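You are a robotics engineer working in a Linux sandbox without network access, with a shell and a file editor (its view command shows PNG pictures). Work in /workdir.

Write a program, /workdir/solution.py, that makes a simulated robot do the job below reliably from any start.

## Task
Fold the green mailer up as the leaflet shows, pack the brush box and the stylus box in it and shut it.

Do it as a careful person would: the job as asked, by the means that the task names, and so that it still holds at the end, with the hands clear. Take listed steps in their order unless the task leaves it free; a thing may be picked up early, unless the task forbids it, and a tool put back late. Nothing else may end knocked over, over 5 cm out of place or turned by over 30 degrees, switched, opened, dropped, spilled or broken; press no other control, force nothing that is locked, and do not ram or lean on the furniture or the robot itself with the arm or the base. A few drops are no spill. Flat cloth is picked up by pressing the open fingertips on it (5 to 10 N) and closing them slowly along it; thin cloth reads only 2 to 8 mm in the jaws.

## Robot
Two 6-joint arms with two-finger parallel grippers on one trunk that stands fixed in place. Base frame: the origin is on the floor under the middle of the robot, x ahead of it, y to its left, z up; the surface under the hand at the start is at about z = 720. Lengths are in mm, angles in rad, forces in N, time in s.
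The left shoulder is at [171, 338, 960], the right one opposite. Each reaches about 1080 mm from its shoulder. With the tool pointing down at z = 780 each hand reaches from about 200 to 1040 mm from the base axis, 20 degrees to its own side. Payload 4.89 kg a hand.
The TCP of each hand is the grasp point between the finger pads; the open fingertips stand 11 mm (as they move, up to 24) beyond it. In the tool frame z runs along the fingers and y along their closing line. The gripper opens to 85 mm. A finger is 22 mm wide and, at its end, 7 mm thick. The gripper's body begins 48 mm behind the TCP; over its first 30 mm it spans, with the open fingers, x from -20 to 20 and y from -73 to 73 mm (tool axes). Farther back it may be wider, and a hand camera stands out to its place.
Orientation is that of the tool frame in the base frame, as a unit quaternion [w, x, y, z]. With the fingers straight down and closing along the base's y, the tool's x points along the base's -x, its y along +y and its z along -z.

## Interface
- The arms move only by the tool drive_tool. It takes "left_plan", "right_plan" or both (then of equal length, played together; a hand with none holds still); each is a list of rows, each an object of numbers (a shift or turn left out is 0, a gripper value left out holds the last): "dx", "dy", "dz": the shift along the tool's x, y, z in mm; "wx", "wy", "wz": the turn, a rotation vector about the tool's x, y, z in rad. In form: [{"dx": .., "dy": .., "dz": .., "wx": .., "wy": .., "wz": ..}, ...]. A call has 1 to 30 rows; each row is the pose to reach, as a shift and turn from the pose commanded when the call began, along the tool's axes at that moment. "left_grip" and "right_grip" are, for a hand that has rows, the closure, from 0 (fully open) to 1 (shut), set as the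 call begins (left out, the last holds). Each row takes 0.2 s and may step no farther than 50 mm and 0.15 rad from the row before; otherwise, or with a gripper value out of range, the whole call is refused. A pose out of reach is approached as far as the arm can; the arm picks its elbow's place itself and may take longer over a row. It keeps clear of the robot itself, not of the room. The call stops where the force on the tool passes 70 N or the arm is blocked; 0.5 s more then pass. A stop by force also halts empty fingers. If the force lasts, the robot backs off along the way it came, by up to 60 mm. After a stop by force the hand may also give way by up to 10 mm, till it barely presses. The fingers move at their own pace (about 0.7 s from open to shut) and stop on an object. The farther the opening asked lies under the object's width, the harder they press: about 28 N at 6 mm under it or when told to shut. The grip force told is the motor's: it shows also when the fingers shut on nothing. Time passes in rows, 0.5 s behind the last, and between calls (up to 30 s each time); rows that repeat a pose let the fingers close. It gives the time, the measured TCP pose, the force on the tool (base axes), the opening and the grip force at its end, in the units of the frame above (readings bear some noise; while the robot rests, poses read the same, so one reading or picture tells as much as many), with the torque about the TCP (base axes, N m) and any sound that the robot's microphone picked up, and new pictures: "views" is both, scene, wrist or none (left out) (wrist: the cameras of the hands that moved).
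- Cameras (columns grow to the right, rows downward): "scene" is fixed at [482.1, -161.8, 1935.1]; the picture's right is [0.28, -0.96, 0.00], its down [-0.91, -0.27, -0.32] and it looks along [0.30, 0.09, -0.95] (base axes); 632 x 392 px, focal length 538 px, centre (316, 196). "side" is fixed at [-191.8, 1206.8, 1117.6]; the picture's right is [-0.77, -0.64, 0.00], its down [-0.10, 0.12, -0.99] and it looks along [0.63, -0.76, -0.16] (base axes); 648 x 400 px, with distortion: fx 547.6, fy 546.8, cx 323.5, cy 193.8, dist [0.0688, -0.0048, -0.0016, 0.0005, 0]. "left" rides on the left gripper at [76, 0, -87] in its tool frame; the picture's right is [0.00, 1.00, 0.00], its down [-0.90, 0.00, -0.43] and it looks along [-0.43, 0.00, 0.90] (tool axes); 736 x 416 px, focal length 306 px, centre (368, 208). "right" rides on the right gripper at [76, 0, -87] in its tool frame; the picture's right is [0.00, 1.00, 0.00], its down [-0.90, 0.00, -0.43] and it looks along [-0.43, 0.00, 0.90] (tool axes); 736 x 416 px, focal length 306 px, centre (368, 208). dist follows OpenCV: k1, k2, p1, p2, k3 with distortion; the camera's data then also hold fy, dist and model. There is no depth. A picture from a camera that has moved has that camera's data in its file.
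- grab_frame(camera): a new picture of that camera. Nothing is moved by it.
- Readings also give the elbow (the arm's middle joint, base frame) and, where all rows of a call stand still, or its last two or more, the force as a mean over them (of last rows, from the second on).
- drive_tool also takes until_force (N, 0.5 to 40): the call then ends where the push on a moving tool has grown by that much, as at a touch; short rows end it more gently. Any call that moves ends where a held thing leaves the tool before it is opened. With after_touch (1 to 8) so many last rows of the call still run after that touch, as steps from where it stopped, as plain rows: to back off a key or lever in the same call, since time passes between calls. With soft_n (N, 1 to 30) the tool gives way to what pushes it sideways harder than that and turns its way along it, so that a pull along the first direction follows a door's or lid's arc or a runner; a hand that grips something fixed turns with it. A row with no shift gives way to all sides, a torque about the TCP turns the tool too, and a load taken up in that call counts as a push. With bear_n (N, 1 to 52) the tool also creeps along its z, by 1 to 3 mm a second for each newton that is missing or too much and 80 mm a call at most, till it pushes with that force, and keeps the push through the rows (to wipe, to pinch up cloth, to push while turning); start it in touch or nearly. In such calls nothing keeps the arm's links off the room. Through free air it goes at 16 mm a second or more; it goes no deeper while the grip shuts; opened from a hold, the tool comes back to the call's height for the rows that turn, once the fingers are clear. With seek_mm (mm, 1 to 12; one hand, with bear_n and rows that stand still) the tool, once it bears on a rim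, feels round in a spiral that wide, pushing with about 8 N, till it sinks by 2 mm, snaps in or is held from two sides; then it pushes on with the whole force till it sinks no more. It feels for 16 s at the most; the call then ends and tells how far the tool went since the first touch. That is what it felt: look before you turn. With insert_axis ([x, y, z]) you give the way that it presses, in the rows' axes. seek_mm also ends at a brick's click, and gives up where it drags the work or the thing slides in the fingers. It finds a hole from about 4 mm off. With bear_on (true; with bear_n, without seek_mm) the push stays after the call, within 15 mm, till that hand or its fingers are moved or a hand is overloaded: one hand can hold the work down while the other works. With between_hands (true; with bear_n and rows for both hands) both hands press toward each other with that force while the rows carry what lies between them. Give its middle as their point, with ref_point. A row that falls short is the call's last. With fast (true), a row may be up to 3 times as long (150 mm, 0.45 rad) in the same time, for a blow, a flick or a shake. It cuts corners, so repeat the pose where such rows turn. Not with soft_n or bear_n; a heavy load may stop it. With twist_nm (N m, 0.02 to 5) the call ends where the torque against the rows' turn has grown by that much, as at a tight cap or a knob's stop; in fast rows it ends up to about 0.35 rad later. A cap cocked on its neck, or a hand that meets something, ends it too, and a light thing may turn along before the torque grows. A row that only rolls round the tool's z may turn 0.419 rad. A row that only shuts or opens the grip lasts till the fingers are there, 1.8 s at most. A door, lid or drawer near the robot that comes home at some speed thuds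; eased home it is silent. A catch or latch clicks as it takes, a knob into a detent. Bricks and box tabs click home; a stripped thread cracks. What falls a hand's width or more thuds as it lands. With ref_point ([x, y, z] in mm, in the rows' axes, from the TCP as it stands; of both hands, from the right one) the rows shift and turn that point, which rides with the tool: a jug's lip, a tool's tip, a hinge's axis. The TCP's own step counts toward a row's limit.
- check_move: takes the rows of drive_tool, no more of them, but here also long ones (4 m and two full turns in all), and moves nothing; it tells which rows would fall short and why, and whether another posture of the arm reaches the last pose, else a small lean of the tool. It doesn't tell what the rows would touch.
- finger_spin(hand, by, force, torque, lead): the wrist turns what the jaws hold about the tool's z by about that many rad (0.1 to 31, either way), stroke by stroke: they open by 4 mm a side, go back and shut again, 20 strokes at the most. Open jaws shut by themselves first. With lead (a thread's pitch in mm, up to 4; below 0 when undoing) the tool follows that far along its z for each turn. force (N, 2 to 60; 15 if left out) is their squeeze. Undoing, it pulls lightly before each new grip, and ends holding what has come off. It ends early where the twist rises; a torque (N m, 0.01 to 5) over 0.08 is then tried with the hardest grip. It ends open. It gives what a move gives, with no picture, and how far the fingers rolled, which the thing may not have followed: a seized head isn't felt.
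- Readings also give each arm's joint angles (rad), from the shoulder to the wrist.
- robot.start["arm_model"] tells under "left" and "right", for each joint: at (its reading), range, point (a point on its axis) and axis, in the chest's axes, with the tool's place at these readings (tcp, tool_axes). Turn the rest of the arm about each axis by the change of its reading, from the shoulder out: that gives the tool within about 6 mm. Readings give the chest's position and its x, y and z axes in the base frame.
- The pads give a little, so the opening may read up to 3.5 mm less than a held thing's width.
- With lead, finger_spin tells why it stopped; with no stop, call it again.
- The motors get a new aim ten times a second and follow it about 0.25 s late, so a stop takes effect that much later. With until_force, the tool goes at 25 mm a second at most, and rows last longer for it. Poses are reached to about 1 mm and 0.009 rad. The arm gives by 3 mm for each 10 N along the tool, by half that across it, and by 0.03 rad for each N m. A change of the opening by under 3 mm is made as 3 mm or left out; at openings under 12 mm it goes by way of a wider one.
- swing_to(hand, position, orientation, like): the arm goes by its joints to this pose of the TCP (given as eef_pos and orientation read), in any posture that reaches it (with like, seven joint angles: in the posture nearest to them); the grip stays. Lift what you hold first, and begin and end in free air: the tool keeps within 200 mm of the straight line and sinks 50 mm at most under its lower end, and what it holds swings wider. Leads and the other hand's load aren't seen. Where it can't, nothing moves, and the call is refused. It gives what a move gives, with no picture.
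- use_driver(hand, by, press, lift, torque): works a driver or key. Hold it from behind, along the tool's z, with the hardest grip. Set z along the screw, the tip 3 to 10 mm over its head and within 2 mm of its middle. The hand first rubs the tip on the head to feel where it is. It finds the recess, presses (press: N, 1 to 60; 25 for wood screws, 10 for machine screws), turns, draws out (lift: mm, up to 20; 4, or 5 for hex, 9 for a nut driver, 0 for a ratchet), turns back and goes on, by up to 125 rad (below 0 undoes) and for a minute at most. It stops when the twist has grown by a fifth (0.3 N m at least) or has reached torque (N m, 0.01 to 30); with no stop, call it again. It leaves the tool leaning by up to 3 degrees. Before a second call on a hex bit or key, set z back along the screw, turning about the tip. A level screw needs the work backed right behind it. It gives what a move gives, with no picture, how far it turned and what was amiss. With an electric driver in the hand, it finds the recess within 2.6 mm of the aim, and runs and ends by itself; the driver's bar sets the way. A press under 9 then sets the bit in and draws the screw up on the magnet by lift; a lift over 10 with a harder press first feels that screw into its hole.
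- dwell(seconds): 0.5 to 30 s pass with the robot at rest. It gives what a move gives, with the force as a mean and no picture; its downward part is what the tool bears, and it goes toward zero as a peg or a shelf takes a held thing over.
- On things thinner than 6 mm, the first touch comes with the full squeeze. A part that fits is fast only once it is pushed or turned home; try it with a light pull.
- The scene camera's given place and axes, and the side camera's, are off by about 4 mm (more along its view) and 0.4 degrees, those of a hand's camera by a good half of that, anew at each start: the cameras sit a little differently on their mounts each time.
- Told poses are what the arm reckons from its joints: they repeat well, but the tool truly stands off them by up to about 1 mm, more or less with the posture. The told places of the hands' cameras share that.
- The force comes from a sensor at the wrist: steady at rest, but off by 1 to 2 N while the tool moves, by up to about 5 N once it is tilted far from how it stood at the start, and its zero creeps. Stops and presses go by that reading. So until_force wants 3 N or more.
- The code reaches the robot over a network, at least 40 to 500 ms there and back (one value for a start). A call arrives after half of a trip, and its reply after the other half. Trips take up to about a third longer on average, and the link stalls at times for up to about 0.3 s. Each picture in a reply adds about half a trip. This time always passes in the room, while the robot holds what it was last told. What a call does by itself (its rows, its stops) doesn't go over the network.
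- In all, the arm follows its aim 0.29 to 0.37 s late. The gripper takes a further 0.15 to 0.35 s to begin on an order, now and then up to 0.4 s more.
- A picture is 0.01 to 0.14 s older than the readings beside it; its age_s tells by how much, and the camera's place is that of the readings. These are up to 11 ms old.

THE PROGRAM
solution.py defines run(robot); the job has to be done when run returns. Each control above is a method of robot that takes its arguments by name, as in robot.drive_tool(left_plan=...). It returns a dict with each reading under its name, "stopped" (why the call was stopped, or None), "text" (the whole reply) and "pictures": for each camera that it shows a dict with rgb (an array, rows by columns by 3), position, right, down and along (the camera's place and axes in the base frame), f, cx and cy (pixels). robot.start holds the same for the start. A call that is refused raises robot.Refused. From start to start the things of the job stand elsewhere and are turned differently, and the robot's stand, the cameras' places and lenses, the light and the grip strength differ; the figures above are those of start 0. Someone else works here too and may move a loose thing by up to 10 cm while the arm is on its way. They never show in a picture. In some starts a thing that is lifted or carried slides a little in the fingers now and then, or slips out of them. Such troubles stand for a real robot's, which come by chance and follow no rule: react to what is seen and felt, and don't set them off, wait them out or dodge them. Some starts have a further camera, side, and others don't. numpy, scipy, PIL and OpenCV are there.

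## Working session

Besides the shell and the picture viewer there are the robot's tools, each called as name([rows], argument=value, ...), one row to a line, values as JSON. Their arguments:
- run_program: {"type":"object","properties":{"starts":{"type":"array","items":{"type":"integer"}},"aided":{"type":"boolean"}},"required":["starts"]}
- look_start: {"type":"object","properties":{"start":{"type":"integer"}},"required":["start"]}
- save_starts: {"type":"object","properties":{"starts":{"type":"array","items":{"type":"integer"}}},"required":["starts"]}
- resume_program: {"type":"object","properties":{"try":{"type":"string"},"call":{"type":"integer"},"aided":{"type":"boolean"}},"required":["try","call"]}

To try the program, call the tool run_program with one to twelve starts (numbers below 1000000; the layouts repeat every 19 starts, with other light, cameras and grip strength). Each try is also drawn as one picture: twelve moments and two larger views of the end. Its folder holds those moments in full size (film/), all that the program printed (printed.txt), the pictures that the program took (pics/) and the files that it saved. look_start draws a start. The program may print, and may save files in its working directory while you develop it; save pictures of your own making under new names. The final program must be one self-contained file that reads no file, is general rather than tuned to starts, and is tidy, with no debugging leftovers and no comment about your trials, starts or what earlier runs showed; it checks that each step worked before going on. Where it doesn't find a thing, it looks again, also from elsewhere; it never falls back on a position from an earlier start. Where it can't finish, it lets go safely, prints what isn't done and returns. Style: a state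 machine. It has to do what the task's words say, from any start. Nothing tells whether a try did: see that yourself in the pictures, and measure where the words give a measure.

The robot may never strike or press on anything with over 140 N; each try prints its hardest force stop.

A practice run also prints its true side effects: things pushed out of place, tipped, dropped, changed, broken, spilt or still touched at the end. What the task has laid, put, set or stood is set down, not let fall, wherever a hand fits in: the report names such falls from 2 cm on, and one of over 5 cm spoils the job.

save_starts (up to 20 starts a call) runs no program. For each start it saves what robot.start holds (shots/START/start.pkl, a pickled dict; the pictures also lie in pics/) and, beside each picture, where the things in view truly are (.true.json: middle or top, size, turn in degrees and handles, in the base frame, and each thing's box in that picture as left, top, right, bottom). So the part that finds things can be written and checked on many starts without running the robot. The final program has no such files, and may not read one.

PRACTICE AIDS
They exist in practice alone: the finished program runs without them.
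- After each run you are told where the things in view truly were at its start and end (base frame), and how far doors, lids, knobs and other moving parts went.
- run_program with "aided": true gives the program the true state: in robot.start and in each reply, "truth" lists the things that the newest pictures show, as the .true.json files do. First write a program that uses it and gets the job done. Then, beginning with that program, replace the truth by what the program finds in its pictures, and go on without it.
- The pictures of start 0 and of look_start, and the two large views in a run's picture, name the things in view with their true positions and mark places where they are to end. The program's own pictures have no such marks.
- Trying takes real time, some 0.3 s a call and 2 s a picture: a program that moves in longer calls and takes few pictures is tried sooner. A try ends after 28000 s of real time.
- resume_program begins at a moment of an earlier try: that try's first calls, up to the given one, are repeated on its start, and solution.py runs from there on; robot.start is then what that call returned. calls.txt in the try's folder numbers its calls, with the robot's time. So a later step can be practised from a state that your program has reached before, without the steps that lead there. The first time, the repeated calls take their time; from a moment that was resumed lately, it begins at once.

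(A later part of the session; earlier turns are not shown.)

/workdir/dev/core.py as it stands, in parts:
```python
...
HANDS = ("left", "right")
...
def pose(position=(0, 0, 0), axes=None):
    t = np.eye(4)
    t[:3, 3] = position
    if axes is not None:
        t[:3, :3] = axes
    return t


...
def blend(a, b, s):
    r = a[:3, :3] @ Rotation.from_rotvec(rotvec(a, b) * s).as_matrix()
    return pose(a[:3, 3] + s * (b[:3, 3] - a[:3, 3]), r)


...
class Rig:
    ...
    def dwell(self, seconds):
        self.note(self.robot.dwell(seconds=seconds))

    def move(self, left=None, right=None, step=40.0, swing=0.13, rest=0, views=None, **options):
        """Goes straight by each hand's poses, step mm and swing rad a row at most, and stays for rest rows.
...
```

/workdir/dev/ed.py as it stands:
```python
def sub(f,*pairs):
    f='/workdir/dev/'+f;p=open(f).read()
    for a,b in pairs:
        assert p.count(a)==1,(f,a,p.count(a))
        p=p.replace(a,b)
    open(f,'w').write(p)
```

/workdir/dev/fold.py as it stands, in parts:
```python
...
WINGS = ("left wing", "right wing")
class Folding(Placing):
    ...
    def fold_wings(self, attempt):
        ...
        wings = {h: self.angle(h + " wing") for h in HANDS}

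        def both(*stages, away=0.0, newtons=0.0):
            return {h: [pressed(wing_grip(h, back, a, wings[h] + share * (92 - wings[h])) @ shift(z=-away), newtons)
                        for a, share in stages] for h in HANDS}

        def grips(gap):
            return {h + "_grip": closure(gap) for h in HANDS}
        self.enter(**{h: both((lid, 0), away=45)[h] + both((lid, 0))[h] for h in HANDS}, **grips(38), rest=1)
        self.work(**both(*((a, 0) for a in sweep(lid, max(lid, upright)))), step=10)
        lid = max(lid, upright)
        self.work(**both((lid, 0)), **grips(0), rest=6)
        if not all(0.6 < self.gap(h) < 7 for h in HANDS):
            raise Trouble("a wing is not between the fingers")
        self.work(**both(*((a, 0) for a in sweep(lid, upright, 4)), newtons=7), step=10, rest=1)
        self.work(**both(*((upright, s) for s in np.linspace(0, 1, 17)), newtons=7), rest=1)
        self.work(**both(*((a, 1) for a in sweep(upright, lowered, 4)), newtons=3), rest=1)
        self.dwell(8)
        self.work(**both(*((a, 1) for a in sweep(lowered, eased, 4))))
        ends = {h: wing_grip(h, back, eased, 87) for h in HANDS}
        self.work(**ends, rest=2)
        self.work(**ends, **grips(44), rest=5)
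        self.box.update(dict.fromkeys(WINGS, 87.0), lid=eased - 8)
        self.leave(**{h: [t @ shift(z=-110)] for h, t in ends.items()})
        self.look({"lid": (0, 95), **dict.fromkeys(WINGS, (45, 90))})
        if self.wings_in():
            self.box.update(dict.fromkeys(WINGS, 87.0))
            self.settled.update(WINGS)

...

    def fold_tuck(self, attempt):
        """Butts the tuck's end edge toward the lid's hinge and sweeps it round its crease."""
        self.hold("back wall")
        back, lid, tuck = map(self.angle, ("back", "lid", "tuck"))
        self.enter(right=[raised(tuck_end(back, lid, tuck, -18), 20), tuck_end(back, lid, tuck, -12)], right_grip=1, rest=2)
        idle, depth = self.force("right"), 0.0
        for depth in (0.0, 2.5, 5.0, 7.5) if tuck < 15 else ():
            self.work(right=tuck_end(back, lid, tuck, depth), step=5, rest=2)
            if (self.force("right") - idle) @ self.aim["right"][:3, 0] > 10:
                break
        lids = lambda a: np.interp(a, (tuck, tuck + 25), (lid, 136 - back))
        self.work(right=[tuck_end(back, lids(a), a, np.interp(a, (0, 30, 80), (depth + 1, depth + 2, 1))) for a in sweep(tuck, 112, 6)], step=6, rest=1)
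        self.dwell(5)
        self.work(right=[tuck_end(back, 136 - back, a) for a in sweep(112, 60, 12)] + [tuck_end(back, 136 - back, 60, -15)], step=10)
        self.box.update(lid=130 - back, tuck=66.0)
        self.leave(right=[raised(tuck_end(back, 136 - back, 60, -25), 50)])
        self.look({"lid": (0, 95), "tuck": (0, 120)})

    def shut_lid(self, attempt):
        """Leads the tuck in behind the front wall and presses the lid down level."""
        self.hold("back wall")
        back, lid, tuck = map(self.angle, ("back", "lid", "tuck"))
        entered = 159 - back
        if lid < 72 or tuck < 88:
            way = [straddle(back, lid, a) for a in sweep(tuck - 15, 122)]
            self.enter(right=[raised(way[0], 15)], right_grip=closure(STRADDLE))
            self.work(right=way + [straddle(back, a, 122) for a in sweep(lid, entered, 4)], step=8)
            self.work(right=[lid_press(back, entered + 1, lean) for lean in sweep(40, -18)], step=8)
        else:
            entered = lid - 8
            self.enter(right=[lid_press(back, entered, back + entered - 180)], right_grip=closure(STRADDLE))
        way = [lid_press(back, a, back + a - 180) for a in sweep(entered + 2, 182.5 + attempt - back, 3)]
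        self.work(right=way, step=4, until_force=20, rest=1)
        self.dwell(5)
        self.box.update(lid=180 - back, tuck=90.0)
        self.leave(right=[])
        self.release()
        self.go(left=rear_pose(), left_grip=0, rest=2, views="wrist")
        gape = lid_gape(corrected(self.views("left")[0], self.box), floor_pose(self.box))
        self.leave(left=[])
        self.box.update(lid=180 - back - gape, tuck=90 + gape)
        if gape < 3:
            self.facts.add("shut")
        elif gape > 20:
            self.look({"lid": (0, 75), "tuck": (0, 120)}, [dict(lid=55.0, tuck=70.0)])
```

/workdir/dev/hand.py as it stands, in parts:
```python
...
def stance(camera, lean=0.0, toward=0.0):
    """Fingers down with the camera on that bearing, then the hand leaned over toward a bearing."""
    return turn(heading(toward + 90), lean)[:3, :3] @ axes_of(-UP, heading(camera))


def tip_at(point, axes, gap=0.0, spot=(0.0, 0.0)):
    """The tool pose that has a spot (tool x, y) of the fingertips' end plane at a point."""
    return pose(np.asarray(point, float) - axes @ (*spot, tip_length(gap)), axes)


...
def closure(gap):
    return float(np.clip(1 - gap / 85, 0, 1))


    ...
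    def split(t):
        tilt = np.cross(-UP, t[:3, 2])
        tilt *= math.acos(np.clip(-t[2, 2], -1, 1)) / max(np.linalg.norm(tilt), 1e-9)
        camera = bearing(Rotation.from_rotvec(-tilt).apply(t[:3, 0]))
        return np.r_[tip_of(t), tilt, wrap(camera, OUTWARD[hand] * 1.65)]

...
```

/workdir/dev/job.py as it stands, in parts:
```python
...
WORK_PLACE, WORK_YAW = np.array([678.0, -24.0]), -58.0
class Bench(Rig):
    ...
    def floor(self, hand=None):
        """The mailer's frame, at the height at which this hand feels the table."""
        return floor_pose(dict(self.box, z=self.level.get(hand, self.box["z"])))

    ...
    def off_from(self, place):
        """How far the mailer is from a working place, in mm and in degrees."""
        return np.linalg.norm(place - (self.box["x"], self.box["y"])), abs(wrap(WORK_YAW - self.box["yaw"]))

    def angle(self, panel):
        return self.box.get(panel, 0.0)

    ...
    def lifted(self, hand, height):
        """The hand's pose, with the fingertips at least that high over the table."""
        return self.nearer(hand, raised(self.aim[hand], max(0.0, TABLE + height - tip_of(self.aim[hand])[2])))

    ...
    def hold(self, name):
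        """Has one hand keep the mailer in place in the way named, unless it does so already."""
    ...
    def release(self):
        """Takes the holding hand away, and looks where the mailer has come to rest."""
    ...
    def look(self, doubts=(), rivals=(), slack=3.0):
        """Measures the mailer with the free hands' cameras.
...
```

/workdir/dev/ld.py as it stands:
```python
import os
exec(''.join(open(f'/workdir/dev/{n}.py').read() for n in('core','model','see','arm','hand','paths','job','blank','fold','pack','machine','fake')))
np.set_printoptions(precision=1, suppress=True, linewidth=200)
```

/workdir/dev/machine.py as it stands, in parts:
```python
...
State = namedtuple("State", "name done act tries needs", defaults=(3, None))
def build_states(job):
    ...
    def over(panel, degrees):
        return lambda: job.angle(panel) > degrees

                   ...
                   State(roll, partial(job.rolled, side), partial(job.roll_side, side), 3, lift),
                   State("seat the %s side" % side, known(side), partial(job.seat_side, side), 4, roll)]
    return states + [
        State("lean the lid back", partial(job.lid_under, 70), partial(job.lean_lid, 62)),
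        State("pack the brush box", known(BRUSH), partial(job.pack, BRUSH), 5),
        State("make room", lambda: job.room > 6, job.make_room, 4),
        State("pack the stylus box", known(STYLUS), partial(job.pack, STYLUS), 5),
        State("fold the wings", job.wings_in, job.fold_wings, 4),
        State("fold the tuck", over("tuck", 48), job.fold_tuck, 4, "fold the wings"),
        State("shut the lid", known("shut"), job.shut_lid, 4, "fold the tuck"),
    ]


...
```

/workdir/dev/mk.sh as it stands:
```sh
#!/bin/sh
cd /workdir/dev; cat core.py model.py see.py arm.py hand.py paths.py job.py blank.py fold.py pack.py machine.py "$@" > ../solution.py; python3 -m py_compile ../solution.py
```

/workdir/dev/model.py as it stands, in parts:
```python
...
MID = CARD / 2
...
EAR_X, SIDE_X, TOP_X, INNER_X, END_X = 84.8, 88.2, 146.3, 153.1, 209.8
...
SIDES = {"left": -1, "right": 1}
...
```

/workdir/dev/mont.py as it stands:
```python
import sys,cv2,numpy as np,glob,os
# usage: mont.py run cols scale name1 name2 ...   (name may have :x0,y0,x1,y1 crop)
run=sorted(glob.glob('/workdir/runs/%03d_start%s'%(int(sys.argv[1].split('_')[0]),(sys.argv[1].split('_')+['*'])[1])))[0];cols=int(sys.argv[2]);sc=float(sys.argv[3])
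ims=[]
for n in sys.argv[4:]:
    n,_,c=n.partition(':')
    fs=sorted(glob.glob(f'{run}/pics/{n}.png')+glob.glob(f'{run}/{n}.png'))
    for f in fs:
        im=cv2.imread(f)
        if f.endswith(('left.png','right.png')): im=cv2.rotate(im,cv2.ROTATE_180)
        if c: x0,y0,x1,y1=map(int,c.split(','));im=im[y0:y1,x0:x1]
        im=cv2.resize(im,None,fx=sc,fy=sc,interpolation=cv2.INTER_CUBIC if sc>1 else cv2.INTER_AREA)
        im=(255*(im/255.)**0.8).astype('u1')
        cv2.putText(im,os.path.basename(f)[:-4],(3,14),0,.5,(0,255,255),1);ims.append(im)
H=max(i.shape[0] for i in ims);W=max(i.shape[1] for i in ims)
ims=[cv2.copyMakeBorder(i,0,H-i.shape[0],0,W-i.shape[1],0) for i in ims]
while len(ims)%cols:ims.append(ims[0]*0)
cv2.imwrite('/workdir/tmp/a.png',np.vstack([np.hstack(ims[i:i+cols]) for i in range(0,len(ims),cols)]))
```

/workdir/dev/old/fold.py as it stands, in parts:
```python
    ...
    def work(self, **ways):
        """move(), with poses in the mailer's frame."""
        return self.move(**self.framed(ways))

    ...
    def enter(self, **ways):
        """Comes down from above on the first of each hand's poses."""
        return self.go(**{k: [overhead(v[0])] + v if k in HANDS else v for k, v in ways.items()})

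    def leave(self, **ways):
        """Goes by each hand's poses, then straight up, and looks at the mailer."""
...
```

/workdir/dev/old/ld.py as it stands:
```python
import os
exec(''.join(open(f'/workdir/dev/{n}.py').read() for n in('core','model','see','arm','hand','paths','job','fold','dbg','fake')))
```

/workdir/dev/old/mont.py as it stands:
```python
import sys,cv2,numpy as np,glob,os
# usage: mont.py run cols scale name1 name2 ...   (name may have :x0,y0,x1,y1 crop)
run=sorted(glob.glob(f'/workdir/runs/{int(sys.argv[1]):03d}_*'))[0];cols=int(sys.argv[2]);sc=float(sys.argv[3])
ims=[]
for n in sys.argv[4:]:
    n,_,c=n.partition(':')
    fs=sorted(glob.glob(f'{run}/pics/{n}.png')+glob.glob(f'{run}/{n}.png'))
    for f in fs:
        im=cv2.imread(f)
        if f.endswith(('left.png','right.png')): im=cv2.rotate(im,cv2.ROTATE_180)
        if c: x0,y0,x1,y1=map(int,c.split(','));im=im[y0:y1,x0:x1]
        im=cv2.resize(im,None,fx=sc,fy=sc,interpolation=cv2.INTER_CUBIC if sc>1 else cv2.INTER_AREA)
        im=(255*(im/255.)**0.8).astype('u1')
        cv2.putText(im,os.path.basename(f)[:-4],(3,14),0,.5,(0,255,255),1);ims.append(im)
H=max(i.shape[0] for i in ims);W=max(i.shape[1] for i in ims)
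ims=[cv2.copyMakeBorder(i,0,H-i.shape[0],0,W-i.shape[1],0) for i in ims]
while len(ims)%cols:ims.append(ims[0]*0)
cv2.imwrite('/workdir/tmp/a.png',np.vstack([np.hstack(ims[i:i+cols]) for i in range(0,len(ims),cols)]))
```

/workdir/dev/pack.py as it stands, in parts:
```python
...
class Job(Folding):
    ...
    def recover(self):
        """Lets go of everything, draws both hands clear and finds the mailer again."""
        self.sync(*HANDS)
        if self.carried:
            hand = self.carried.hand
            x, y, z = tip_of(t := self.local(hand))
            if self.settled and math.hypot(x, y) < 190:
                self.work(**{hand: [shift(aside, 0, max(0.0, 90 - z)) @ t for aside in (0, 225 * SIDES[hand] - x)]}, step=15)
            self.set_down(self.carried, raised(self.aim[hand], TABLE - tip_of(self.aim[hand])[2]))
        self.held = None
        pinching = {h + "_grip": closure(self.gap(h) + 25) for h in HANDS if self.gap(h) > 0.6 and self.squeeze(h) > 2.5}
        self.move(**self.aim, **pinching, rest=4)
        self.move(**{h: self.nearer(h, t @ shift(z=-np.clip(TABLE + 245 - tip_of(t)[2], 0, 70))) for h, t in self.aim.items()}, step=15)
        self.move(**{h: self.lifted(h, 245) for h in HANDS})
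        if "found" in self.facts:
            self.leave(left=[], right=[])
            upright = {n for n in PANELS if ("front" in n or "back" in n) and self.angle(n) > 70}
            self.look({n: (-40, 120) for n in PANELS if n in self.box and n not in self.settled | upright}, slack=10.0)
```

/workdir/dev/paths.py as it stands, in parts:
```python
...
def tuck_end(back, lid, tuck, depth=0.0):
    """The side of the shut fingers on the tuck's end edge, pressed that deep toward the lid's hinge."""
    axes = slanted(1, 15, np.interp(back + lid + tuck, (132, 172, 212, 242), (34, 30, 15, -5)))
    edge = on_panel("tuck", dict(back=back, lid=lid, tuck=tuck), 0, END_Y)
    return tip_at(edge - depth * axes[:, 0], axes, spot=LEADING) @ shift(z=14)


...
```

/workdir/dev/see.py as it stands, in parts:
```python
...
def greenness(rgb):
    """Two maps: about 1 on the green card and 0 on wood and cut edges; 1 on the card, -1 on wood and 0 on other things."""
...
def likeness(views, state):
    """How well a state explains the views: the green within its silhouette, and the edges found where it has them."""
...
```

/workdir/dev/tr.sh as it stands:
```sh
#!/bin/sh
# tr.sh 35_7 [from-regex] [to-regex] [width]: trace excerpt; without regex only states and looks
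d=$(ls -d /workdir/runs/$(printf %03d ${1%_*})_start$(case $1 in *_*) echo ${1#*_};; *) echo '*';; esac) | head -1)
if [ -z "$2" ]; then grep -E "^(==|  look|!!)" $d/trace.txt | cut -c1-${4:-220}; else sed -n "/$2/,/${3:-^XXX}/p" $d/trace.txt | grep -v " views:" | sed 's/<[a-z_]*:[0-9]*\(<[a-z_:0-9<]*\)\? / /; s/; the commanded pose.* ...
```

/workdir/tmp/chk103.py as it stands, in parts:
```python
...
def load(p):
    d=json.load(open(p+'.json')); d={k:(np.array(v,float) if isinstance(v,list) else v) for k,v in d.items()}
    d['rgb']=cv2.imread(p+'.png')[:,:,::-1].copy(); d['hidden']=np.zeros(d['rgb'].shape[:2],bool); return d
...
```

View /workdir/runs/082_start116/film.png

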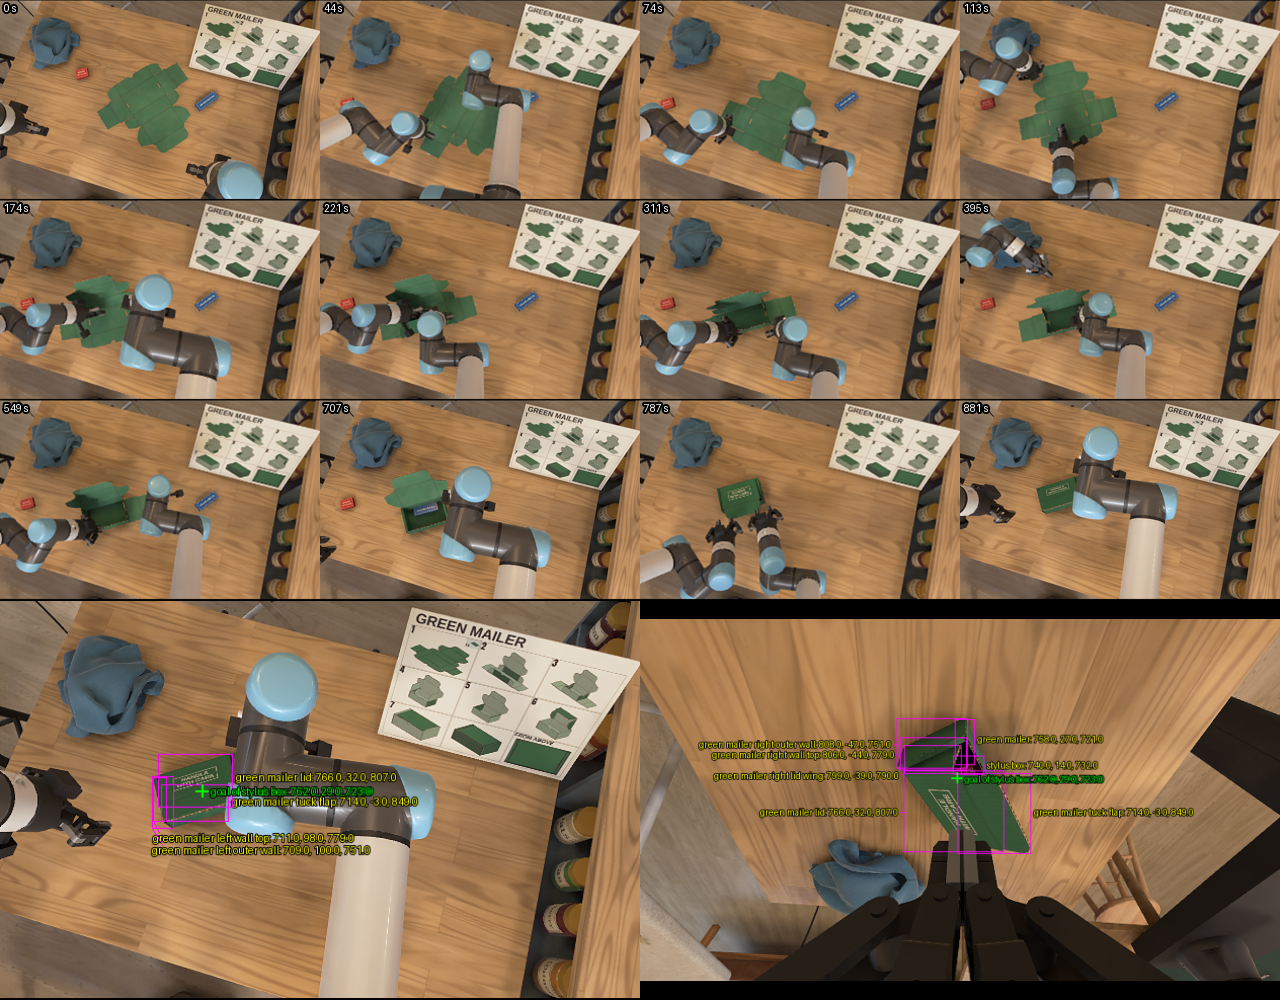

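```bash
cd /workdir && python3 dev/mont.py 82_116 2 0.75 304_left 306_right 317_left 317_right 325_left 325_right
```

```text
(no output)
```

View /workdir/tmp/a.png

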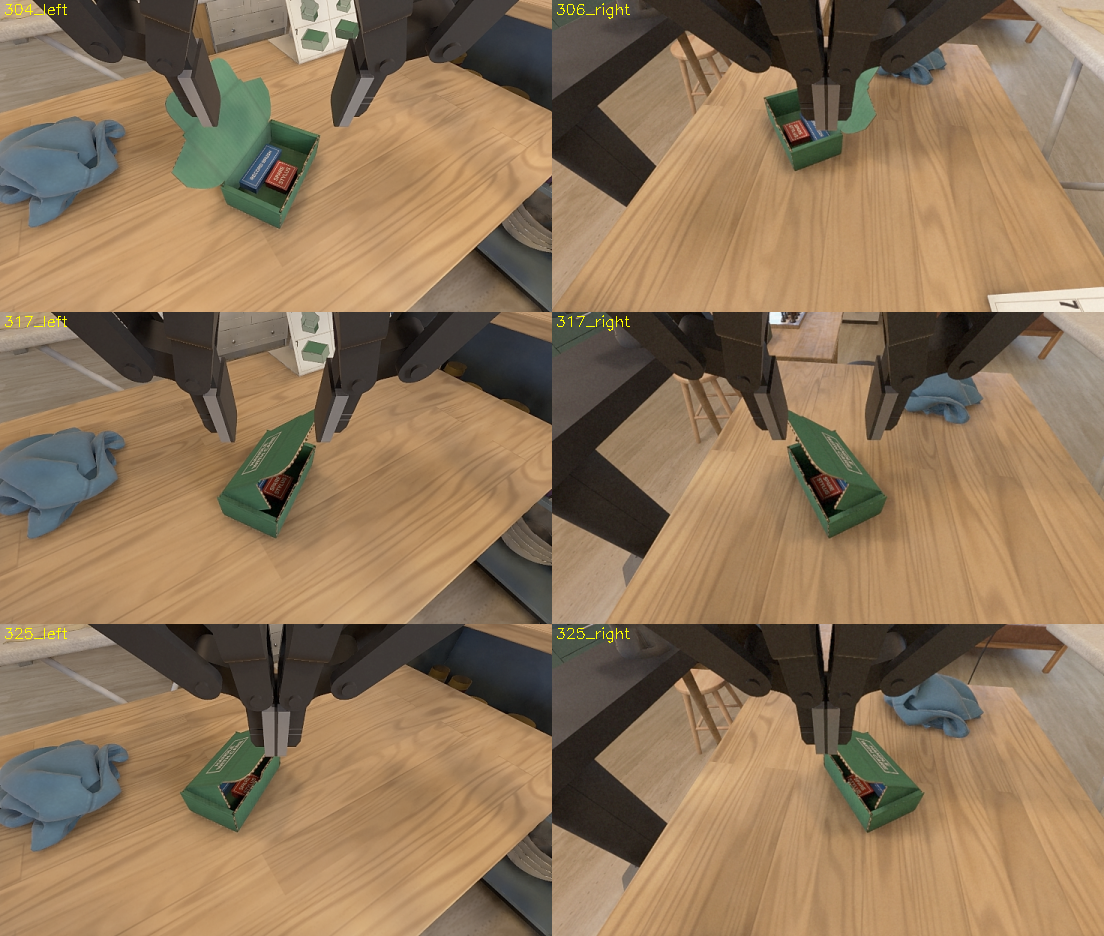

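```bash
cd /workdir/dev && ./mk.sh log.py && sed -n '/^def scan/,/^def [a-z]/p;/^def likeness/,/^def [a-z]/p' see.py
```

```text
def likeness(views, state):
    """How well a state explains the views: the green within its silhouette, and the edges found where it has them."""
    panels, total = placed_panels(state), 0.0
    for view in views:
        seen, mask = corrected(view, state), np.zeros(view["green"].shape, np.uint8)
        for t, name in zip(panels, PANELS):
            cv2.fillPoly(mask, [np.clip(project(seen, apply(t, outline(name))) * 8, -1e5, 1e5).astype(np.int32)], 1, shift=3)
        scale = view["f"] / np.linalg.norm(panels[0][:3, 3] - view["position"])
        total += view["evidence"][mask > 0].sum() / scale ** 2 / 100
        if view["camera"] in HANDS and (pairs := match_edges(view, state, 3)):
            total += 1.5 * len(pairs["chosen"]) - 0.6 * len(pairs["expected"])
    return total


def scan(views, state, ranges):
def scan(views, state, ranges):
    """The state with the likeliest angle, out of its whole range, for each of these panels."""
    for names in list(ranges) * min(len(ranges), 2):
        low, high = ranges[names]
        guesses = [state] + [{**state, **dict.fromkeys(names.split("+"), float(a))} for a in np.arange(low, high + 1, 5)]
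        state = max(guesses, key=lambda guess: likeness(views, guess) + 4 * (guess is guesses[0]))
    return state


def search_mailer(views, state, yaws):
```

run_program(starts=[116], aided=true)

```text
start 116: the program ran to its end; ended at 856 s after 290 calls; force stops 0; side effects: none; picture: runs/083_start116/film.png
truly, at the start (base frame, mm): green mailer middle [815.0, -143.0, 721.0], turned 139.0 degrees; brush box middle [864.0, -417.0, 729.0], turned 142.0 degrees; green mailer inside top [812.0, -146.0, 723.0], turned 139.0 degrees; stylus box middle [833.0, 150.0, 729.0], turned -57.0 degrees; green mailer right inner wall middle [678.0, -24.0, 721.0], turned to -0.0 degrees (shut 90.0, open 0.0); green mailer tuck flap middle [661.0, -320.0, 721.0], turned to -0.0 degrees (shut 90.0, open 0.0); green mailer right wall top middle [702.0, -45.0, 721.0], turned to -0.0 degrees (shut 90.0, open 0.0); green mailer right outer wall middle [726.0, -66.0, 721.0], turned to -0.0 degrees (shut 90.0, open 0.0); green mailer lid middle [710.0, -263.0, 721.0], turned to -0.0 degrees (shut 90.0, open 0.0); green mailer right front ear middle [786.0, -13.0, 721.0], turned to -0.0 degrees (shut 90.0, open 0.0); green mailer left lid wing middle [784.0, -328.0, 721.0], turned to 0.0 degrees (shut 90.0, open 0.0); green mailer right lid wing middle [636.0, -199.0, 721.0], turned to 0.0 degrees (shut 90.0, open 0.0); green mailer right back ear middle [682.0, -132.0, 721.0], turned to 0.0 degrees (shut 90.0, open 0.0)
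truly, at the end (base frame, mm): green mailer middle [677.0, -24.0, 721.0], turned -57.0 degrees; brush box middle [704.0, -9.0, 732.0], turned -56.0 degrees; green mailer inside top [680.0, -21.0, 723.0], turned -57.0 degrees; stylus box middle [665.0, -31.0, 732.0], turned -57.0 degrees; green mailer right wall top middle [724.0, -95.0, 779.0], turned to 93.5 degrees (shut 90.0, open 0.0); green mailer left wall top middle [630.0, 48.0, 779.0], turned to 93.9 degrees (shut 90.0, open 0.0); green mailer right lid wing middle [720.0, -88.0, 757.0], turned to 88.8 degrees (shut 90.0, open 0.0); green mailer left lid wing middle [634.0, 41.0, 757.0], turned to 88.8 degrees (shut 90.0, open 0.0); green mailer right front ear middle [699.0, -111.0, 749.0], turned to 89.4 degrees (shut 90.0, open 0.0); green mailer left front ear middle [605.0, 31.0, 749.0], turned to 89.4 degrees (shut 90.0, open 0.0); green mailer right outer wall middle [726.0, -97.0, 751.0], turned to 89.5 degrees (shut 90.0, open 0.0); green mailer right inner wall middle [722.0, -91.0, 751.0], turned to 85.8 degrees (shut 90.0, open 0.0); green mailer left outer wall middle [628.0, 50.0, 751.0], turned to 89.5 degrees (shut 90.0, open 0.0); green mailer left inner wall middle [632.0, 44.0, 751.0], turned to 85.4 degrees (shut 90.0, open 0.0); green mailer lid middle [677.0, -23.0, 779.0], turned to 89.9 degrees (shut 90.0, open 0.0); green mailer right back ear middle [747.0, -79.0, 749.0], turned to 89.5 degrees (shut 90.0, open 0.0)
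truly, parts that move: green mailer right inner wall turns from 90 (shut) to 0 (open) degrees: -0 at the start, -0 to 108.6 on the way, 85.8 at the end; green mailer tuck flap turns from 90 (shut) to 0 (open) degrees: -0 at the start, -0 to 118.4 on the way, 89.7 at the end; green mailer right wall top turns from 90 (shut) to 0 (open) degrees: -0 at the start, -0.4 to 98.4 on the way, 93.5 at the end; green mailer right outer wall turns from 90 (shut) to 0 (open) degrees: -0 at the start, -0 to 90.5 on the way, 89.5 at the end; green mailer lid turns from 90 (shut) to 0 (open) degrees: -0 at the start, -56.7 to 89.9 on the way, 89.9 at the end; green mailer right front ear turns from 90 (shut) to 0 (open) degrees: -0 at the start, -39.6 to 154.9 on the way, 89.4 at the end; green mailer left lid wing turns from 90 (shut) to 0 (open) degrees: 0 at the start, -1 to 91.6 on the way, 88.8 at the end; green mailer right lid wing turns from 90 (shut) to 0 (open) degrees: 0 at the start, 0 to 92.9 on the way, 88.8 at the end
DONE
t856 fmax36 repeats: {'place the blank': 2}
```

```bash
cd /workdir && cp tmp/final_v4.py solution.py && cd dev && ./tr.sh 83_116 "fold the wings" "shut the lid" 230 | grep -E "==|look|enter|STOP|!!" | head -24; ls ../runs/083_start116
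```

```text
== fold the wings #1 call 260 t749
261 t752.4 enter:974 L10 p[-103.    88.3  116.4] f[-0.7 -0.4  0.1] g38.4 R10 p[102.9  88.7 116.9] f[ 0.5  0.2 -0.4] g38.0
  look(1.0s) 271: lid=44(+4) tuck=-0(-4) lt=94(-4) li=85(+5) lw=88(+0) rt=94(-4) ri=86(+4) rw=88(-12) x=686(+0.6) y=-18(+0.2) yaw=-57(-0.0) brush[ 2.9 30.7 12.2] y0 t0 stylus[ -0.1 -12.6  12.2] y0 t0
== fold the tuck #1 call 271 t786
272 t792.1 enter:974 L24 p[ 0.3 68.7 46.1] f[-1.4  0.4 -0.5] g69.9
274 t797.6 enter:974 R17 p[ -3.4 -80.4 168.2] f[0.2 0.7 0.1] g0.0
  look(0.6s) 280: lid=40(+3) lt=94(-4) li=85(+5) rt=94(-4) ri=86(+4) x=683(-0.0) y=-20(+0.2) yaw=-57(+0.0) tuck=?(68) brush[ 2.8 29.9 12.2] y0 t0 stylus[ -0.2 -13.5  12.2] y0 t0
== shut the lid #1 call 280 t818
calls.txt
film
film.png
look_0011.pkl
look_0012.pkl
look_0019.pkl
look_0021.pkl
look_0022.pkl
look_0029.pkl
look_0033.pkl
look_0046.pkl
look_0052.pkl
look_0054.pkl
look_0068.pkl
look_0073.pkl
look_0075.pkl
look_0084.pkl
look_0086.pkl
look_0094.pkl
look_0099.pkl
look_0102.pkl
look_0110.pkl
look_0115.pkl
look_0120.pkl
look_0123.pkl
look_0133.pkl
look_0135.pkl
look_0149.pkl
look_0165.pkl
look_0170.pkl
look_0173.pkl
look_0187.pkl
look_0203.pkl
look_0208.pkl
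look_0213.pkl
look_0216.pkl
look_0234.pkl
look_0242.pkl
look_0260.pkl
look_0271.pkl
look_0280.pkl
look_0288.pkl
pics
printed.txt
solution.py
states.txt
trace.txt
```

```bash
cd /workdir && md5sum solution.py tmp/final_v4.py; sed -n '/^def tell/,/^KEEP/p' dev/log.py | cut -c1-220; sed -n '/^def fit/,/^def agreement/p' dev/see.py | head -50; grep -n "wing" dev/model.py | cut -c1-220; sed -n '/^def wing_grip/,/^$/p' dev/paths.py; ls -d runs/*/ | while read d; do [ -f $d/trace.txt ] && grep -q "== fold the tuck" $d/trace.txt && echo -n "$(basename $d) "; done
```

```text
e2b63bfddfdcc3d254af57a2834994ae  solution.py
e2b63bfddfdcc3d254af57a2834994ae  tmp/final_v4.py
def tell(g, tag="look"):
    st = true_state(g.robot.T, g.box)
    Mi = np.linalg.inv(floor_pose({**g.box, **st}))
    s = "  %s %d: " % (tag, g.robot.n) + " ".join(f"{SHORT.get(k, k)}={v:.0f}({g.box.get(k, 0) - v:+.{int(k in ('x', 'y', 'yaw'))}f})" for k, v in st.items() if (k in g.box and k not in g.settled) or abs(v - g.box.get(k,
    s += "".join(f" {SHORT.get(k, k)}=?({v:.0f})" for k, v in g.box.items() if k in PANELS and k not in st and k not in g.settled and st)
    if not st: s += " ".join(f"{SHORT.get(k, k)}={v:.0f}" for k, v in g.box.items() if isinstance(k, str) and k not in g.settled)
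    for n, x in g.robot.T.items():
        if "brush" in n or "stylus" in n:
            p = apply(Mi, x["centre"])
            if abs(p[0]) < 110 and abs(p[1]) < 80: s += f" {n.split()[-2]}{p} y{x['yaw'] - st.get('yaw', 0):.0f} t{x.get('tilt')}"
    _out(s); return st
def _look(g, doubts=(), rivals=(), slack=3.0):
    before = dict(g.box); g.allseen = []; c = _time.process_time()
    try: _look0(g, doubts, rivals, slack)
    finally:
        st = tell(g, "look(%.1fs)" % (_time.process_time() - c))
        slim = [{k: v for k, v in w.items() if k not in ("rgb", "green", "evidence", "hidden")} | dict(png=cv2.imencode(".png", w["rgb"])[1], hid=np.packbits(w["hidden"])) for w in g.allseen]
        _pk.dump(dict(views=slim, before=before, after=dict(g.box), truth=st, doubts=dict(doubts), rivals=list(rivals), slack=slack, settled=set(g.settled)), open("look_%04d.pkl" % g.robot.n, "wb"))
Bench.look, Bench.views = _look, _views
KEEP = "box level facts settled held aim items work_place lane clicked carried room".split()
def fit(views, state, free, reaches=(10, 6, 4, 2.5, 2, 2)):
    """Moves the free values (name -> how far each may be off) till the model's edges lie on those seen.

    Returns the new state and, for each panel, how many of its edge points should show and how many agree."""
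    state, names = dict(state), list(free)
    start = np.array([state.get(n, 0.0) for n in names])
    spread = np.array([free[n] for n in names], float)

    def misses(values, pairs):
        guess = {**state, **dict(zip(names, values))}
        panels = placed_panels(guess)
        return np.concatenate([np.einsum("ni,ni->n", project(corrected(v, guess), edge_places(panels, m["chosen"], m["faces"])) - m["pixels"], m["normals"])
                               for v, m in pairs] + [np.zeros(0)])

    values = start.copy()
    for reach in reaches:
        pairs = [(v, m) for v in views if (m := match_edges(v, state, reach))]
        scale = np.concatenate([m["scale"] for _, m in pairs] + [np.zeros(0)])
        miss = misses(values, pairs)
        slopes = np.column_stack([(misses(values + 0.05 * e, pairs) - miss) / 0.05 for e in np.eye(len(names))])
        change = np.zeros(len(names))
        for _ in range(4):
            weight = 0.3 / (1 + ((miss + slopes @ change) / np.maximum(0.3 * reach * scale, 0.7)) ** 2)
            change = -np.linalg.solve(slopes.T @ (slopes * weight[:, None]) + np.diag(spread ** -2),
                                      slopes.T @ (miss * weight) + (values - start) * spread ** -2)
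        values += change
        state.update(zip(names, map(float, values)))
    agree = abs(misses(values, pairs)) < np.maximum(1.5 * scale, 1.0)
    expected = np.bincount(np.concatenate([EDGE_PANEL[m["expected"]] for _, m in pairs] + [np.zeros(0, int)]), minlength=len(PANELS))
    agreed = np.bincount(np.concatenate([EDGE_PANEL[m["chosen"]] for _, m in pairs] + [np.zeros(0, int)])[agree], minlength=len(PANELS))
    return state, dict(zip(PANELS, zip(expected.tolist(), agreed.tolist())))


def agreement(tally, names=PANELS):
29:    wing = [(WING_X, 111.5), (88, 113.3), (99, 119), (110, 129.5), (120, 142.5), (127.3, 155), (127.3, 185.5), (WING_X, 203)]
40:            side + " wing": ("lid", (s * WING_X, 0), axis, flip(wing)),
def wing_grip(side, back, lid, wing):
    """The fingers on both faces of a wing, pointing along the lid toward its root, but never leaning far back."""
    s = SIDES[side]
    panel = panel_poses({"back": back, "lid": lid, side + " wing": wing})[side + " wing"]
    t = panel @ tip_at((s * (WING_X + 26), LID_Y + 66, MID), axes_of((0, -1, 0), (s, 0, 0)))
    return turn((1, 0, 0), max(0.0, LID_UPRIGHT - 6 - back - lid), tip_of(t)) @ t

040_start7 041_start0 041_start10 041_start2 041_start3 044_start20 044_start23 044_start24 044_start25 044_start27 044_start28 047_start30 047_start31 047_start32 047_start33 047_start34 047_start35 047_start36 047_start40 052_start41 052_start42 052_start43 052_start44 052_start45 052_start46 052_start47 052_start48 052_start56 052_start58 062_start43 064_start42 065_start44 068_start45 069_start44 071_start66 071_start67 083_start116 
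```

```bash
cd /workdir && cat > tmp/wings.py <<'E'
exec(open('/workdir/dev/ld.py').read())
import glob,pickle,json
def views_of(d):
    out=[]
    for w in d['views']:
        rgb=cv2.imdecode(w['png'],1); hid=np.unpackbits(w['hid'])[:rgb.shape[0]*rgb.shape[1]].reshape(rgb.shape[:2])>0
        out.append(mk({k:v for k,v in w.items() if k not in('png','hid')},rgb,hid))
    return out
def mk(w,rgb,hid):
    g,e=greenness(rgb); return dict(w,rgb=rgb,hidden=hid,green=np.where(hid,np.nan,g),evidence=e*~hid)
def cases():
    for f in sorted(glob.glob('/workdir/runs/0[4-9]*/look_*.pkl')):
        if int(f[-8:-4])<200: continue
        d=pickle.load(open(f,'rb'))
        if d['doubts'].get('left wing')==(45,90):
            yield f.split('/')[-2],d,views_of(d)[:2]
            if '083_start116' in f:
                vs=[]
                for w in views_of(d)[:2]:
                    p='/workdir/runs/082_start116/pics/317_'+w['camera']; j=json.load(open(p+'.json'))
                    vs.append(mk({**w,**{k:np.array(j[k],float) for k in('position','right','down','along')}},cv2.imread(p+'.png')[:,:,::-1].copy(),w['hidden']))
                yield 'FAILED_116',d,vs
class J(Job):
    def __init__(s,d,vs): s.box=dict(d['before']); s.settled=set(d['settled']); s.held=None; s.vs=vs
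    def views(s,*c): return [v for v in s.vs if v['camera'] in c]
if __name__=='__main__':
  for n,d,vs in cases():
    j=J(d,vs); j.look(d['doubts']); b=j.box
    k=J(d,vs); k.settled|=set(WINGS); k.look({'lid':(0,95)})
    gain=[max(likeness(vs,{**k.box,w:a}) for a in range(45,71,5))-likeness(vs,k.box) for w in WINGS]
    print(n,'true',[round(d['truth'].get(x,-1)) for x in('lid',*WINGS)],'got',[round(b[x]) for x in('lid',*WINGS)],'fixed: lid',round(k.box['lid']),'gain',np.round(gain))
E
python3 tmp/wings.py
```

```text
041_start0 true [47, 88, 88] got [50, 88, 86] fixed: lid 50 gain [-5. -5.]
041_start10 true [46, 88, 88] got [50, 88, 88] fixed: lid 50 gain [-5. -5.]
041_start2 true [47, 88, 88] got [51, 88, 88] fixed: lid 51 gain [-5. -5.]
041_start3 true [46, 88, 88] got [50, 88, 87] fixed: lid 50 gain [-5. -5.]
044_start20 true [47, 88, 88] got [51, 88, 87] fixed: lid 51 gain [-5. -5.]
044_start23 true [47, 88, 88] got [51, 87, 77] fixed: lid 51 gain [-5. -5.]
044_start24 true [46, 88, 88] got [50, 88, 84] fixed: lid 50 gain [-5. -6.]
044_start25 true [44, 88, 88] got [48, 87, 87] fixed: lid 48 gain [-4. -5.]
044_start27 true [47, 88, 88] got [50, 87, 87] fixed: lid 50 gain [-5. -5.]
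044_start28 true [47, 88, 88] got [50, 87, 87] fixed: lid 50 gain [-5. -5.]
047_start30 true [46, 88, 88] got [50, 88, 87] fixed: lid 50 gain [-7. -6.]
047_start31 true [46, 88, 88] got [51, 88, 87] fixed: lid 51 gain [-5. -5.]
047_start32 true [47, 88, 88] got [51, 88, 87] fixed: lid 51 gain [-5. -5.]
047_start33 true [46, 88, 88] got [50, 88, 87] fixed: lid 50 gain [-8. -4.]
047_start34 true [47, 88, 88] got [51, 88, 77] fixed: lid 51 gain [-5. -6.]
047_start35 true [48, 88, 88] got [51, 88, 87] fixed: lid 51 gain [-5. -5.]
047_start36 true [47, 88, 88] got [51, 87, 87] fixed: lid 51 gain [-5. -5.]
047_start40 true [36, 86, 86] got [40, 86, 86] fixed: lid 40 gain [-14. -12.]
052_start41 true [43, 88, 88] got [46, 86, 85] fixed: lid 46 gain [-6. -6.]
052_start42 true [46, 88, 88] got [50, 88, 87] fixed: lid 50 gain [-5. -7.]
052_start43 true [38, 87, 87] got [42, 86, 86] fixed: lid 42 gain [-3. -8.]
052_start44 true [46, 88, 88] got [51, 87, 87] fixed: lid 51 gain [-5. -5.]
052_start45 true [44, 88, 88] got [48, 87, 87] fixed: lid 48 gain [-3. -6.]
052_start46 true [47, 88, 88] got [50, 88, 87] fixed: lid 50 gain [-5. -6.]
052_start47 true [46, 88, 88] got [50, 88, 87] fixed: lid 50 gain [-6. -5.]
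052_start48 true [36, 86, 86] got [40, 86, 86] fixed: lid 40 gain [ -5. -11.]
052_start56 true [46, 88, 88] got [50, 87, 87] fixed: lid 50 gain [-5. -6.]
052_start58 true [44, 88, 88] got [49, 89, 77] fixed: lid 48 gain [-5. -4.]
062_start43 true [37, 87, 87] got [41, 86, 85] fixed: lid 41 gain [-5. -7.]
064_start42 true [46, 88, 88] got [51, 88, 87] fixed: lid 51 gain [-5. -7.]
065_start44 true [47, 88, 88] got [51, 87, 87] fixed: lid 51 gain [-5. -5.]
066_start44 true [46, 88, 88] got [50, 88, 87] fixed: lid 50 gain [-4. -5.]
068_start45 true [36, 86, 86] got [40, 86, 85] fixed: lid 40 gain [ -6. -11.]
069_start44 true [47, 88, 88] got [52, 88, 87] fixed: lid 51 gain [-5. -5.]
071_start66 true [47, 88, 88] got [51, 88, 87] fixed: lid 51 gain [-5. -5.]
071_start67 true [47, 88, 88] got [50, 87, 86] fixed: lid 50 gain [-5. -5.]
083_start116 true [44, 88, 88] got [48, 88, 76] fixed: lid 48 gain [-3. -4.]
FAILED_116 true [44, 88, 88] got [48, 88, 65] fixed: lid 48 gain [-5. -5.]
```

```bash
cd /workdir/dev && sed -n '/^def closure/,/^def passage/p' hand.py | grep -v '^$' | cut -c1-170; sed -n '/^Hold/,/^}/p' paths.py | cut -c1-200; sed -n '/^def wall_top/,/^$/p;/^def look_pose/,/^$/p' paths.py; grep -n "SIDE_X.*=\|^SOFT" model.py hand.py paths.py | head -3; cat rsm.py | cut -c1-240
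```

```text
def closure(gap):
    return float(np.clip(1 - gap / 85, 0, 1))
def pressed(t, newtons):
    """The command that bears straight down with that force, from a pose that just touches."""
    return raised(t, -SOFTNESS * newtons)
def raised(t, height):
    return shift(z=height) @ t
def passage(hand, a, b):
Hold = namedtuple("Hold", "hand pose way gap newtons pinch")


def build_holds():
    """Ways to keep the mailer in place: the touching pose, the poses that lead to it, the opening and the downward force."""
    def pressing(hand, t, newtons, gap=0.0):
        return Hold(hand, t, [raised(t, 25)], gap, newtons, False)

    floor = standing(5, 24, CARD, slanted(-1, 35, -3))
    behind_wall = tip_at((0, WALL_Y + MID - 3, 53), stance(90, 40, 90), 70, LEADING)
    ear = tip_at(on_panel("left back ear", {"back": 89, "left back ear": 90}, -EAR_X - 33, 100.5, MID), stance(-70, 31, -90))
    over_wall = tip_at((0, WALL_Y + 55, 120), stance(90, 15, 90), 70)
    holds = {
        "floor from the front": pressing("right", standing(-25, -24, CARD, stance(0, 48, -90)), 30),
        "floor from the left": Hold("left", floor, [floor @ shift(z=-90), floor @ shift(z=-20)], 0, 42, False),
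        "right flap": pressing("right", tip_at((172, 0, CARD), stance(0, 15, 0), 72, (11, 0)), 35, 72),
        "back ear": Hold("left", ear, [ear @ shift(z=-70), raised(ear, 14)], 0, 28, False),
        "back wall": Hold("left", behind_wall, [over_wall, shift(0, 28, 20) @ behind_wall, shift(y=11) @ behind_wall], 70, 0, False),
    }
    for hand, s in SIDES.items():
        wall = tip_at((33 * s, -WALL_Y, 32), stance(90 - 90 * s, 25, 90 - 90 * s))
        holds["front wall, " + hand] = Hold(hand, wall, [wall @ shift(z=-50)], 30, 8, True)
    return holds


HOLDS = build_holds()
def look_pose(hand):
    """High on the hand's own side, with the whole mailer in the camera's view."""
    outward = -90 + 64 * SIDES[hand]
    return tip_at(150 * heading(outward) + 290 * UP, stance(outward, 13, outward))

def wall_top(side):
    """Shut fingers upright on the top of a side wall."""
    return tip_at((SIDES[side] * 84, -8, 63), slanted(SIDES[side], 0, -12))

model.py:9:EAR_X, SIDE_X, TOP_X, INNER_X, END_X = 84.8, 88.2, 146.3, 153.1, 209.8
hand.py:6:SOFTNESS = 0.37
# usage: rsm.py "state[#k]" STOP_AT run_start... [extra.py] -> one build that resumes any of these
import sys,glob,subprocess,os
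key,_,k=sys.argv[1].partition('#');ms=[]
for a in sys.argv[3:]:
    if a.endswith('.py'):continue
    run=sorted(glob.glob('/workdir/runs/%03d_start%s'%(int(a.split('_')[0]),a.split('_')[1])))[0]
    m=[r for r in map(eval,open(run+'/states.txt')) if r['state']==key][int(k or 1)-1];m['start']=int(a.split('_')[1]);ms.append(m);print(os.path.basename(run),m['n'])
open('/workdir/dev/_res.py','w').write('''RESUMES = %r\nSTOP_AT = %r
_run1 = run
def run(robot):
    global RESUME
    RESUME = min(RESUMES, key=lambda m: sum(np.linalg.norm(_rich(m["job"]["aim"])[h][:3, 3] - robot.start[h + "_eef_pos"]) for h in HANDS))
    return _run1(robot)
'''%(ms,sys.argv[2] or None))
subprocess.run(['/workdir/dev/mk.sh','log.py','_res.py',*[a for a in sys.argv[3:] if a.endswith('.py')]])
```

```bash
cd /workdir/dev && sed -n '1,/^def closure/p' hand.py | grep -v '^$' | cut -c1-190; sed -n '/^KEEP/,$p' log.py | grep -n "HOOK\|RESUME" | cut -c1-200
```

```text
# ---------------------------------------------------------------- hand poses
OUTWARD = {"left": 90.0, "right": -90.0}
SOFTNESS = 0.37
def heading(degrees):
    return np.array([math.cos(math.radians(degrees)), math.sin(math.radians(degrees)), 0.0])
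def bearing(v):
    return math.degrees(math.atan2(v[1], v[0]))
def wrap(degrees, middle=0.0):
    return (degrees - middle + 180) % 360 - 180 + middle
def stance(camera, lean=0.0, toward=0.0):
    """Fingers down with the camera on that bearing, then the hand leaned over toward a bearing."""
    return turn(heading(toward + 90), lean)[:3, :3] @ axes_of(-UP, heading(camera))
def tip_at(point, axes, gap=0.0, spot=(0.0, 0.0)):
    """The tool pose that has a spot (tool x, y) of the fingertips' end plane at a point."""
    return pose(np.asarray(point, float) - axes @ (*spot, tip_length(gap)), axes)
def tip_of(t, gap=0.0):
    return apply(t, (0, 0, tip_length(gap)))
def sag(axes, gap=0.0):
    """How far the fingertips' lowest corner lies under their middle."""
    return 11 * abs(axes[2, 0]) + (gap / 2 + 6.5) * abs(axes[2, 1])
def standing(x, y, height, axes, gap=0.0):
    """Fingers over a place, their lowest corner at that height."""
    return tip_at((x, y, height + sag(axes, gap)), axes, gap)
def touching(point, normal, axes):
    """Shut fingertips against a face, in front of a point of it."""
    pads, backs = gripper_parts(0)[:2]
    corners = np.vstack([p[p[:, 2] > tip_length(0) - 8] * (1, s, 1) for p in (pads, backs) for s in (-1, 1)]) - (0, 0, tip_length(0))
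    return tip_at(point - normal * (corners @ axes.T @ normal).min(), axes)
def closure(gap):
13:    spy = Spy(robot, RESUME["n"] if RESUME else 0)
18:    if RESUME:
19:        for k, v in RESUME["job"].items(): setattr(job, k, _rich(v))
20:        index = names.index(RESUME["state"]); attempts.update(RESUME["attempts"])
21:        if HOOK and HOOK(job): return
```

```bash
cd /workdir/dev && python3 - <<'E'
exec(open('ed.py').read())
sub('paths.py',
('''def wall_top(side):
''','''def beside_wall(side, away):
    """Spread fingers low against the outside of a side wall."""
    outward = 90 - 90 * SIDES[side]
    return tip_at((SIDES[side] * (SIDE_X + MID + away), 0, 20), stance(outward, 20, outward), SPREAD, (-11, 0))


def wall_top(side):
'''))
sub('fold.py',
('''        self.enter(**{h: both((lid, 0), away=45)[h] + both((lid, 0))[h] for h in HANDS}, **grips(38), rest=1)
''','''        before = both((lid, 0), away=np.interp(lid, (0, 30), (45, 110)))
        self.enter(**{h: before[h] + both((lid, 0))[h] for h in HANDS}, **grips(38), rest=1)
'''),
('''        self.look({"lid": (0, 95), **dict.fromkeys(WINGS, (45, 90))})
''','''        self.look({"lid": (0, 95)})
        self.look(dict.fromkeys(WINGS, (45, 90)))
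'''),
('''    def fold_tuck(self, attempt):
        """Butts the tuck's end edge toward the lid's hinge and sweeps it round its crease."""
        self.hold("back wall")
''','''    def hold_back(self):
        """Props the back wall; a mailer that has strayed is first slid home between the two hands."""
        off, turned = self.off_from(WORK_PLACE)
        if off > 30 or turned > 8:
            self.release()
            self.enter(**{h: [beside_wall(h, 25)] for h in HANDS}, left_grip=closure(SPREAD), right_grip=closure(SPREAD))
            strayed = self.floor()
            self.box.update(x=WORK_PLACE[0], y=WORK_PLACE[1], yaw=WORK_YAW)
            frames = [blend(np.linalg.inv(self.floor()) @ strayed, pose(), s) for s in (0, *np.linspace(0, 1, 8))]
            self.work(**{h: [frame @ beside_wall(h, -2) for frame in frames] for h in HANDS}, step=7, rest=2)
            self.leave(**{h: [beside_wall(h, 25)] for h in HANDS})
            self.look({"lid": (0, 95), "tuck": (0, 120)})
        self.hold("back wall")

    def tuck_bent(self):
        return "tuck" in self.facts and self.angle("tuck") > 48

    def fold_tuck(self, attempt):
        """Butts the tuck's end edge toward the lid's hinge and sweeps it round its crease."""
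        self.hold_back()
        if "tuck" not in self.facts and abs(self.angle("tuck")) > 15:
            self.box["tuck"] = 0.0
'''),
('''        self.dwell(5)
        self.work(right=[tuck_end(back, 136 - back, a)''','''        self.facts.add("tuck")
        self.dwell(5)
        self.work(right=[tuck_end(back, 136 - back, a)'''),
('''presses the lid down level."""
        self.hold("back wall")
''','''presses the lid down level."""
        self.hold_back()
'''))
sub('machine.py',('''State("fold the tuck", over("tuck", 48),''','''State("fold the tuck", job.tuck_bent,'''))
sub('pack.py',('''        self.move(**{h: self.lifted(h, 245) for h in HANDS})
''','''        self.move(**{h: self.lifted(h, 245) for h in HANDS})
        self.move(**self.aim, left_grip=0, right_grip=0)
'''))
E
grep -n "^FORK\|^STRADDLE\|FORK =\|STRADDLE =\|STRADDLE,.*=" paths.py; grep -n "^LEADING\|^LID_UPRIGHT" paths.py
```

```text
9:FORK = 28.0
179:STRADDLE = 28.0
7:LID_UPRIGHT = 92.0
8:LEADING = (-11, 0)
```

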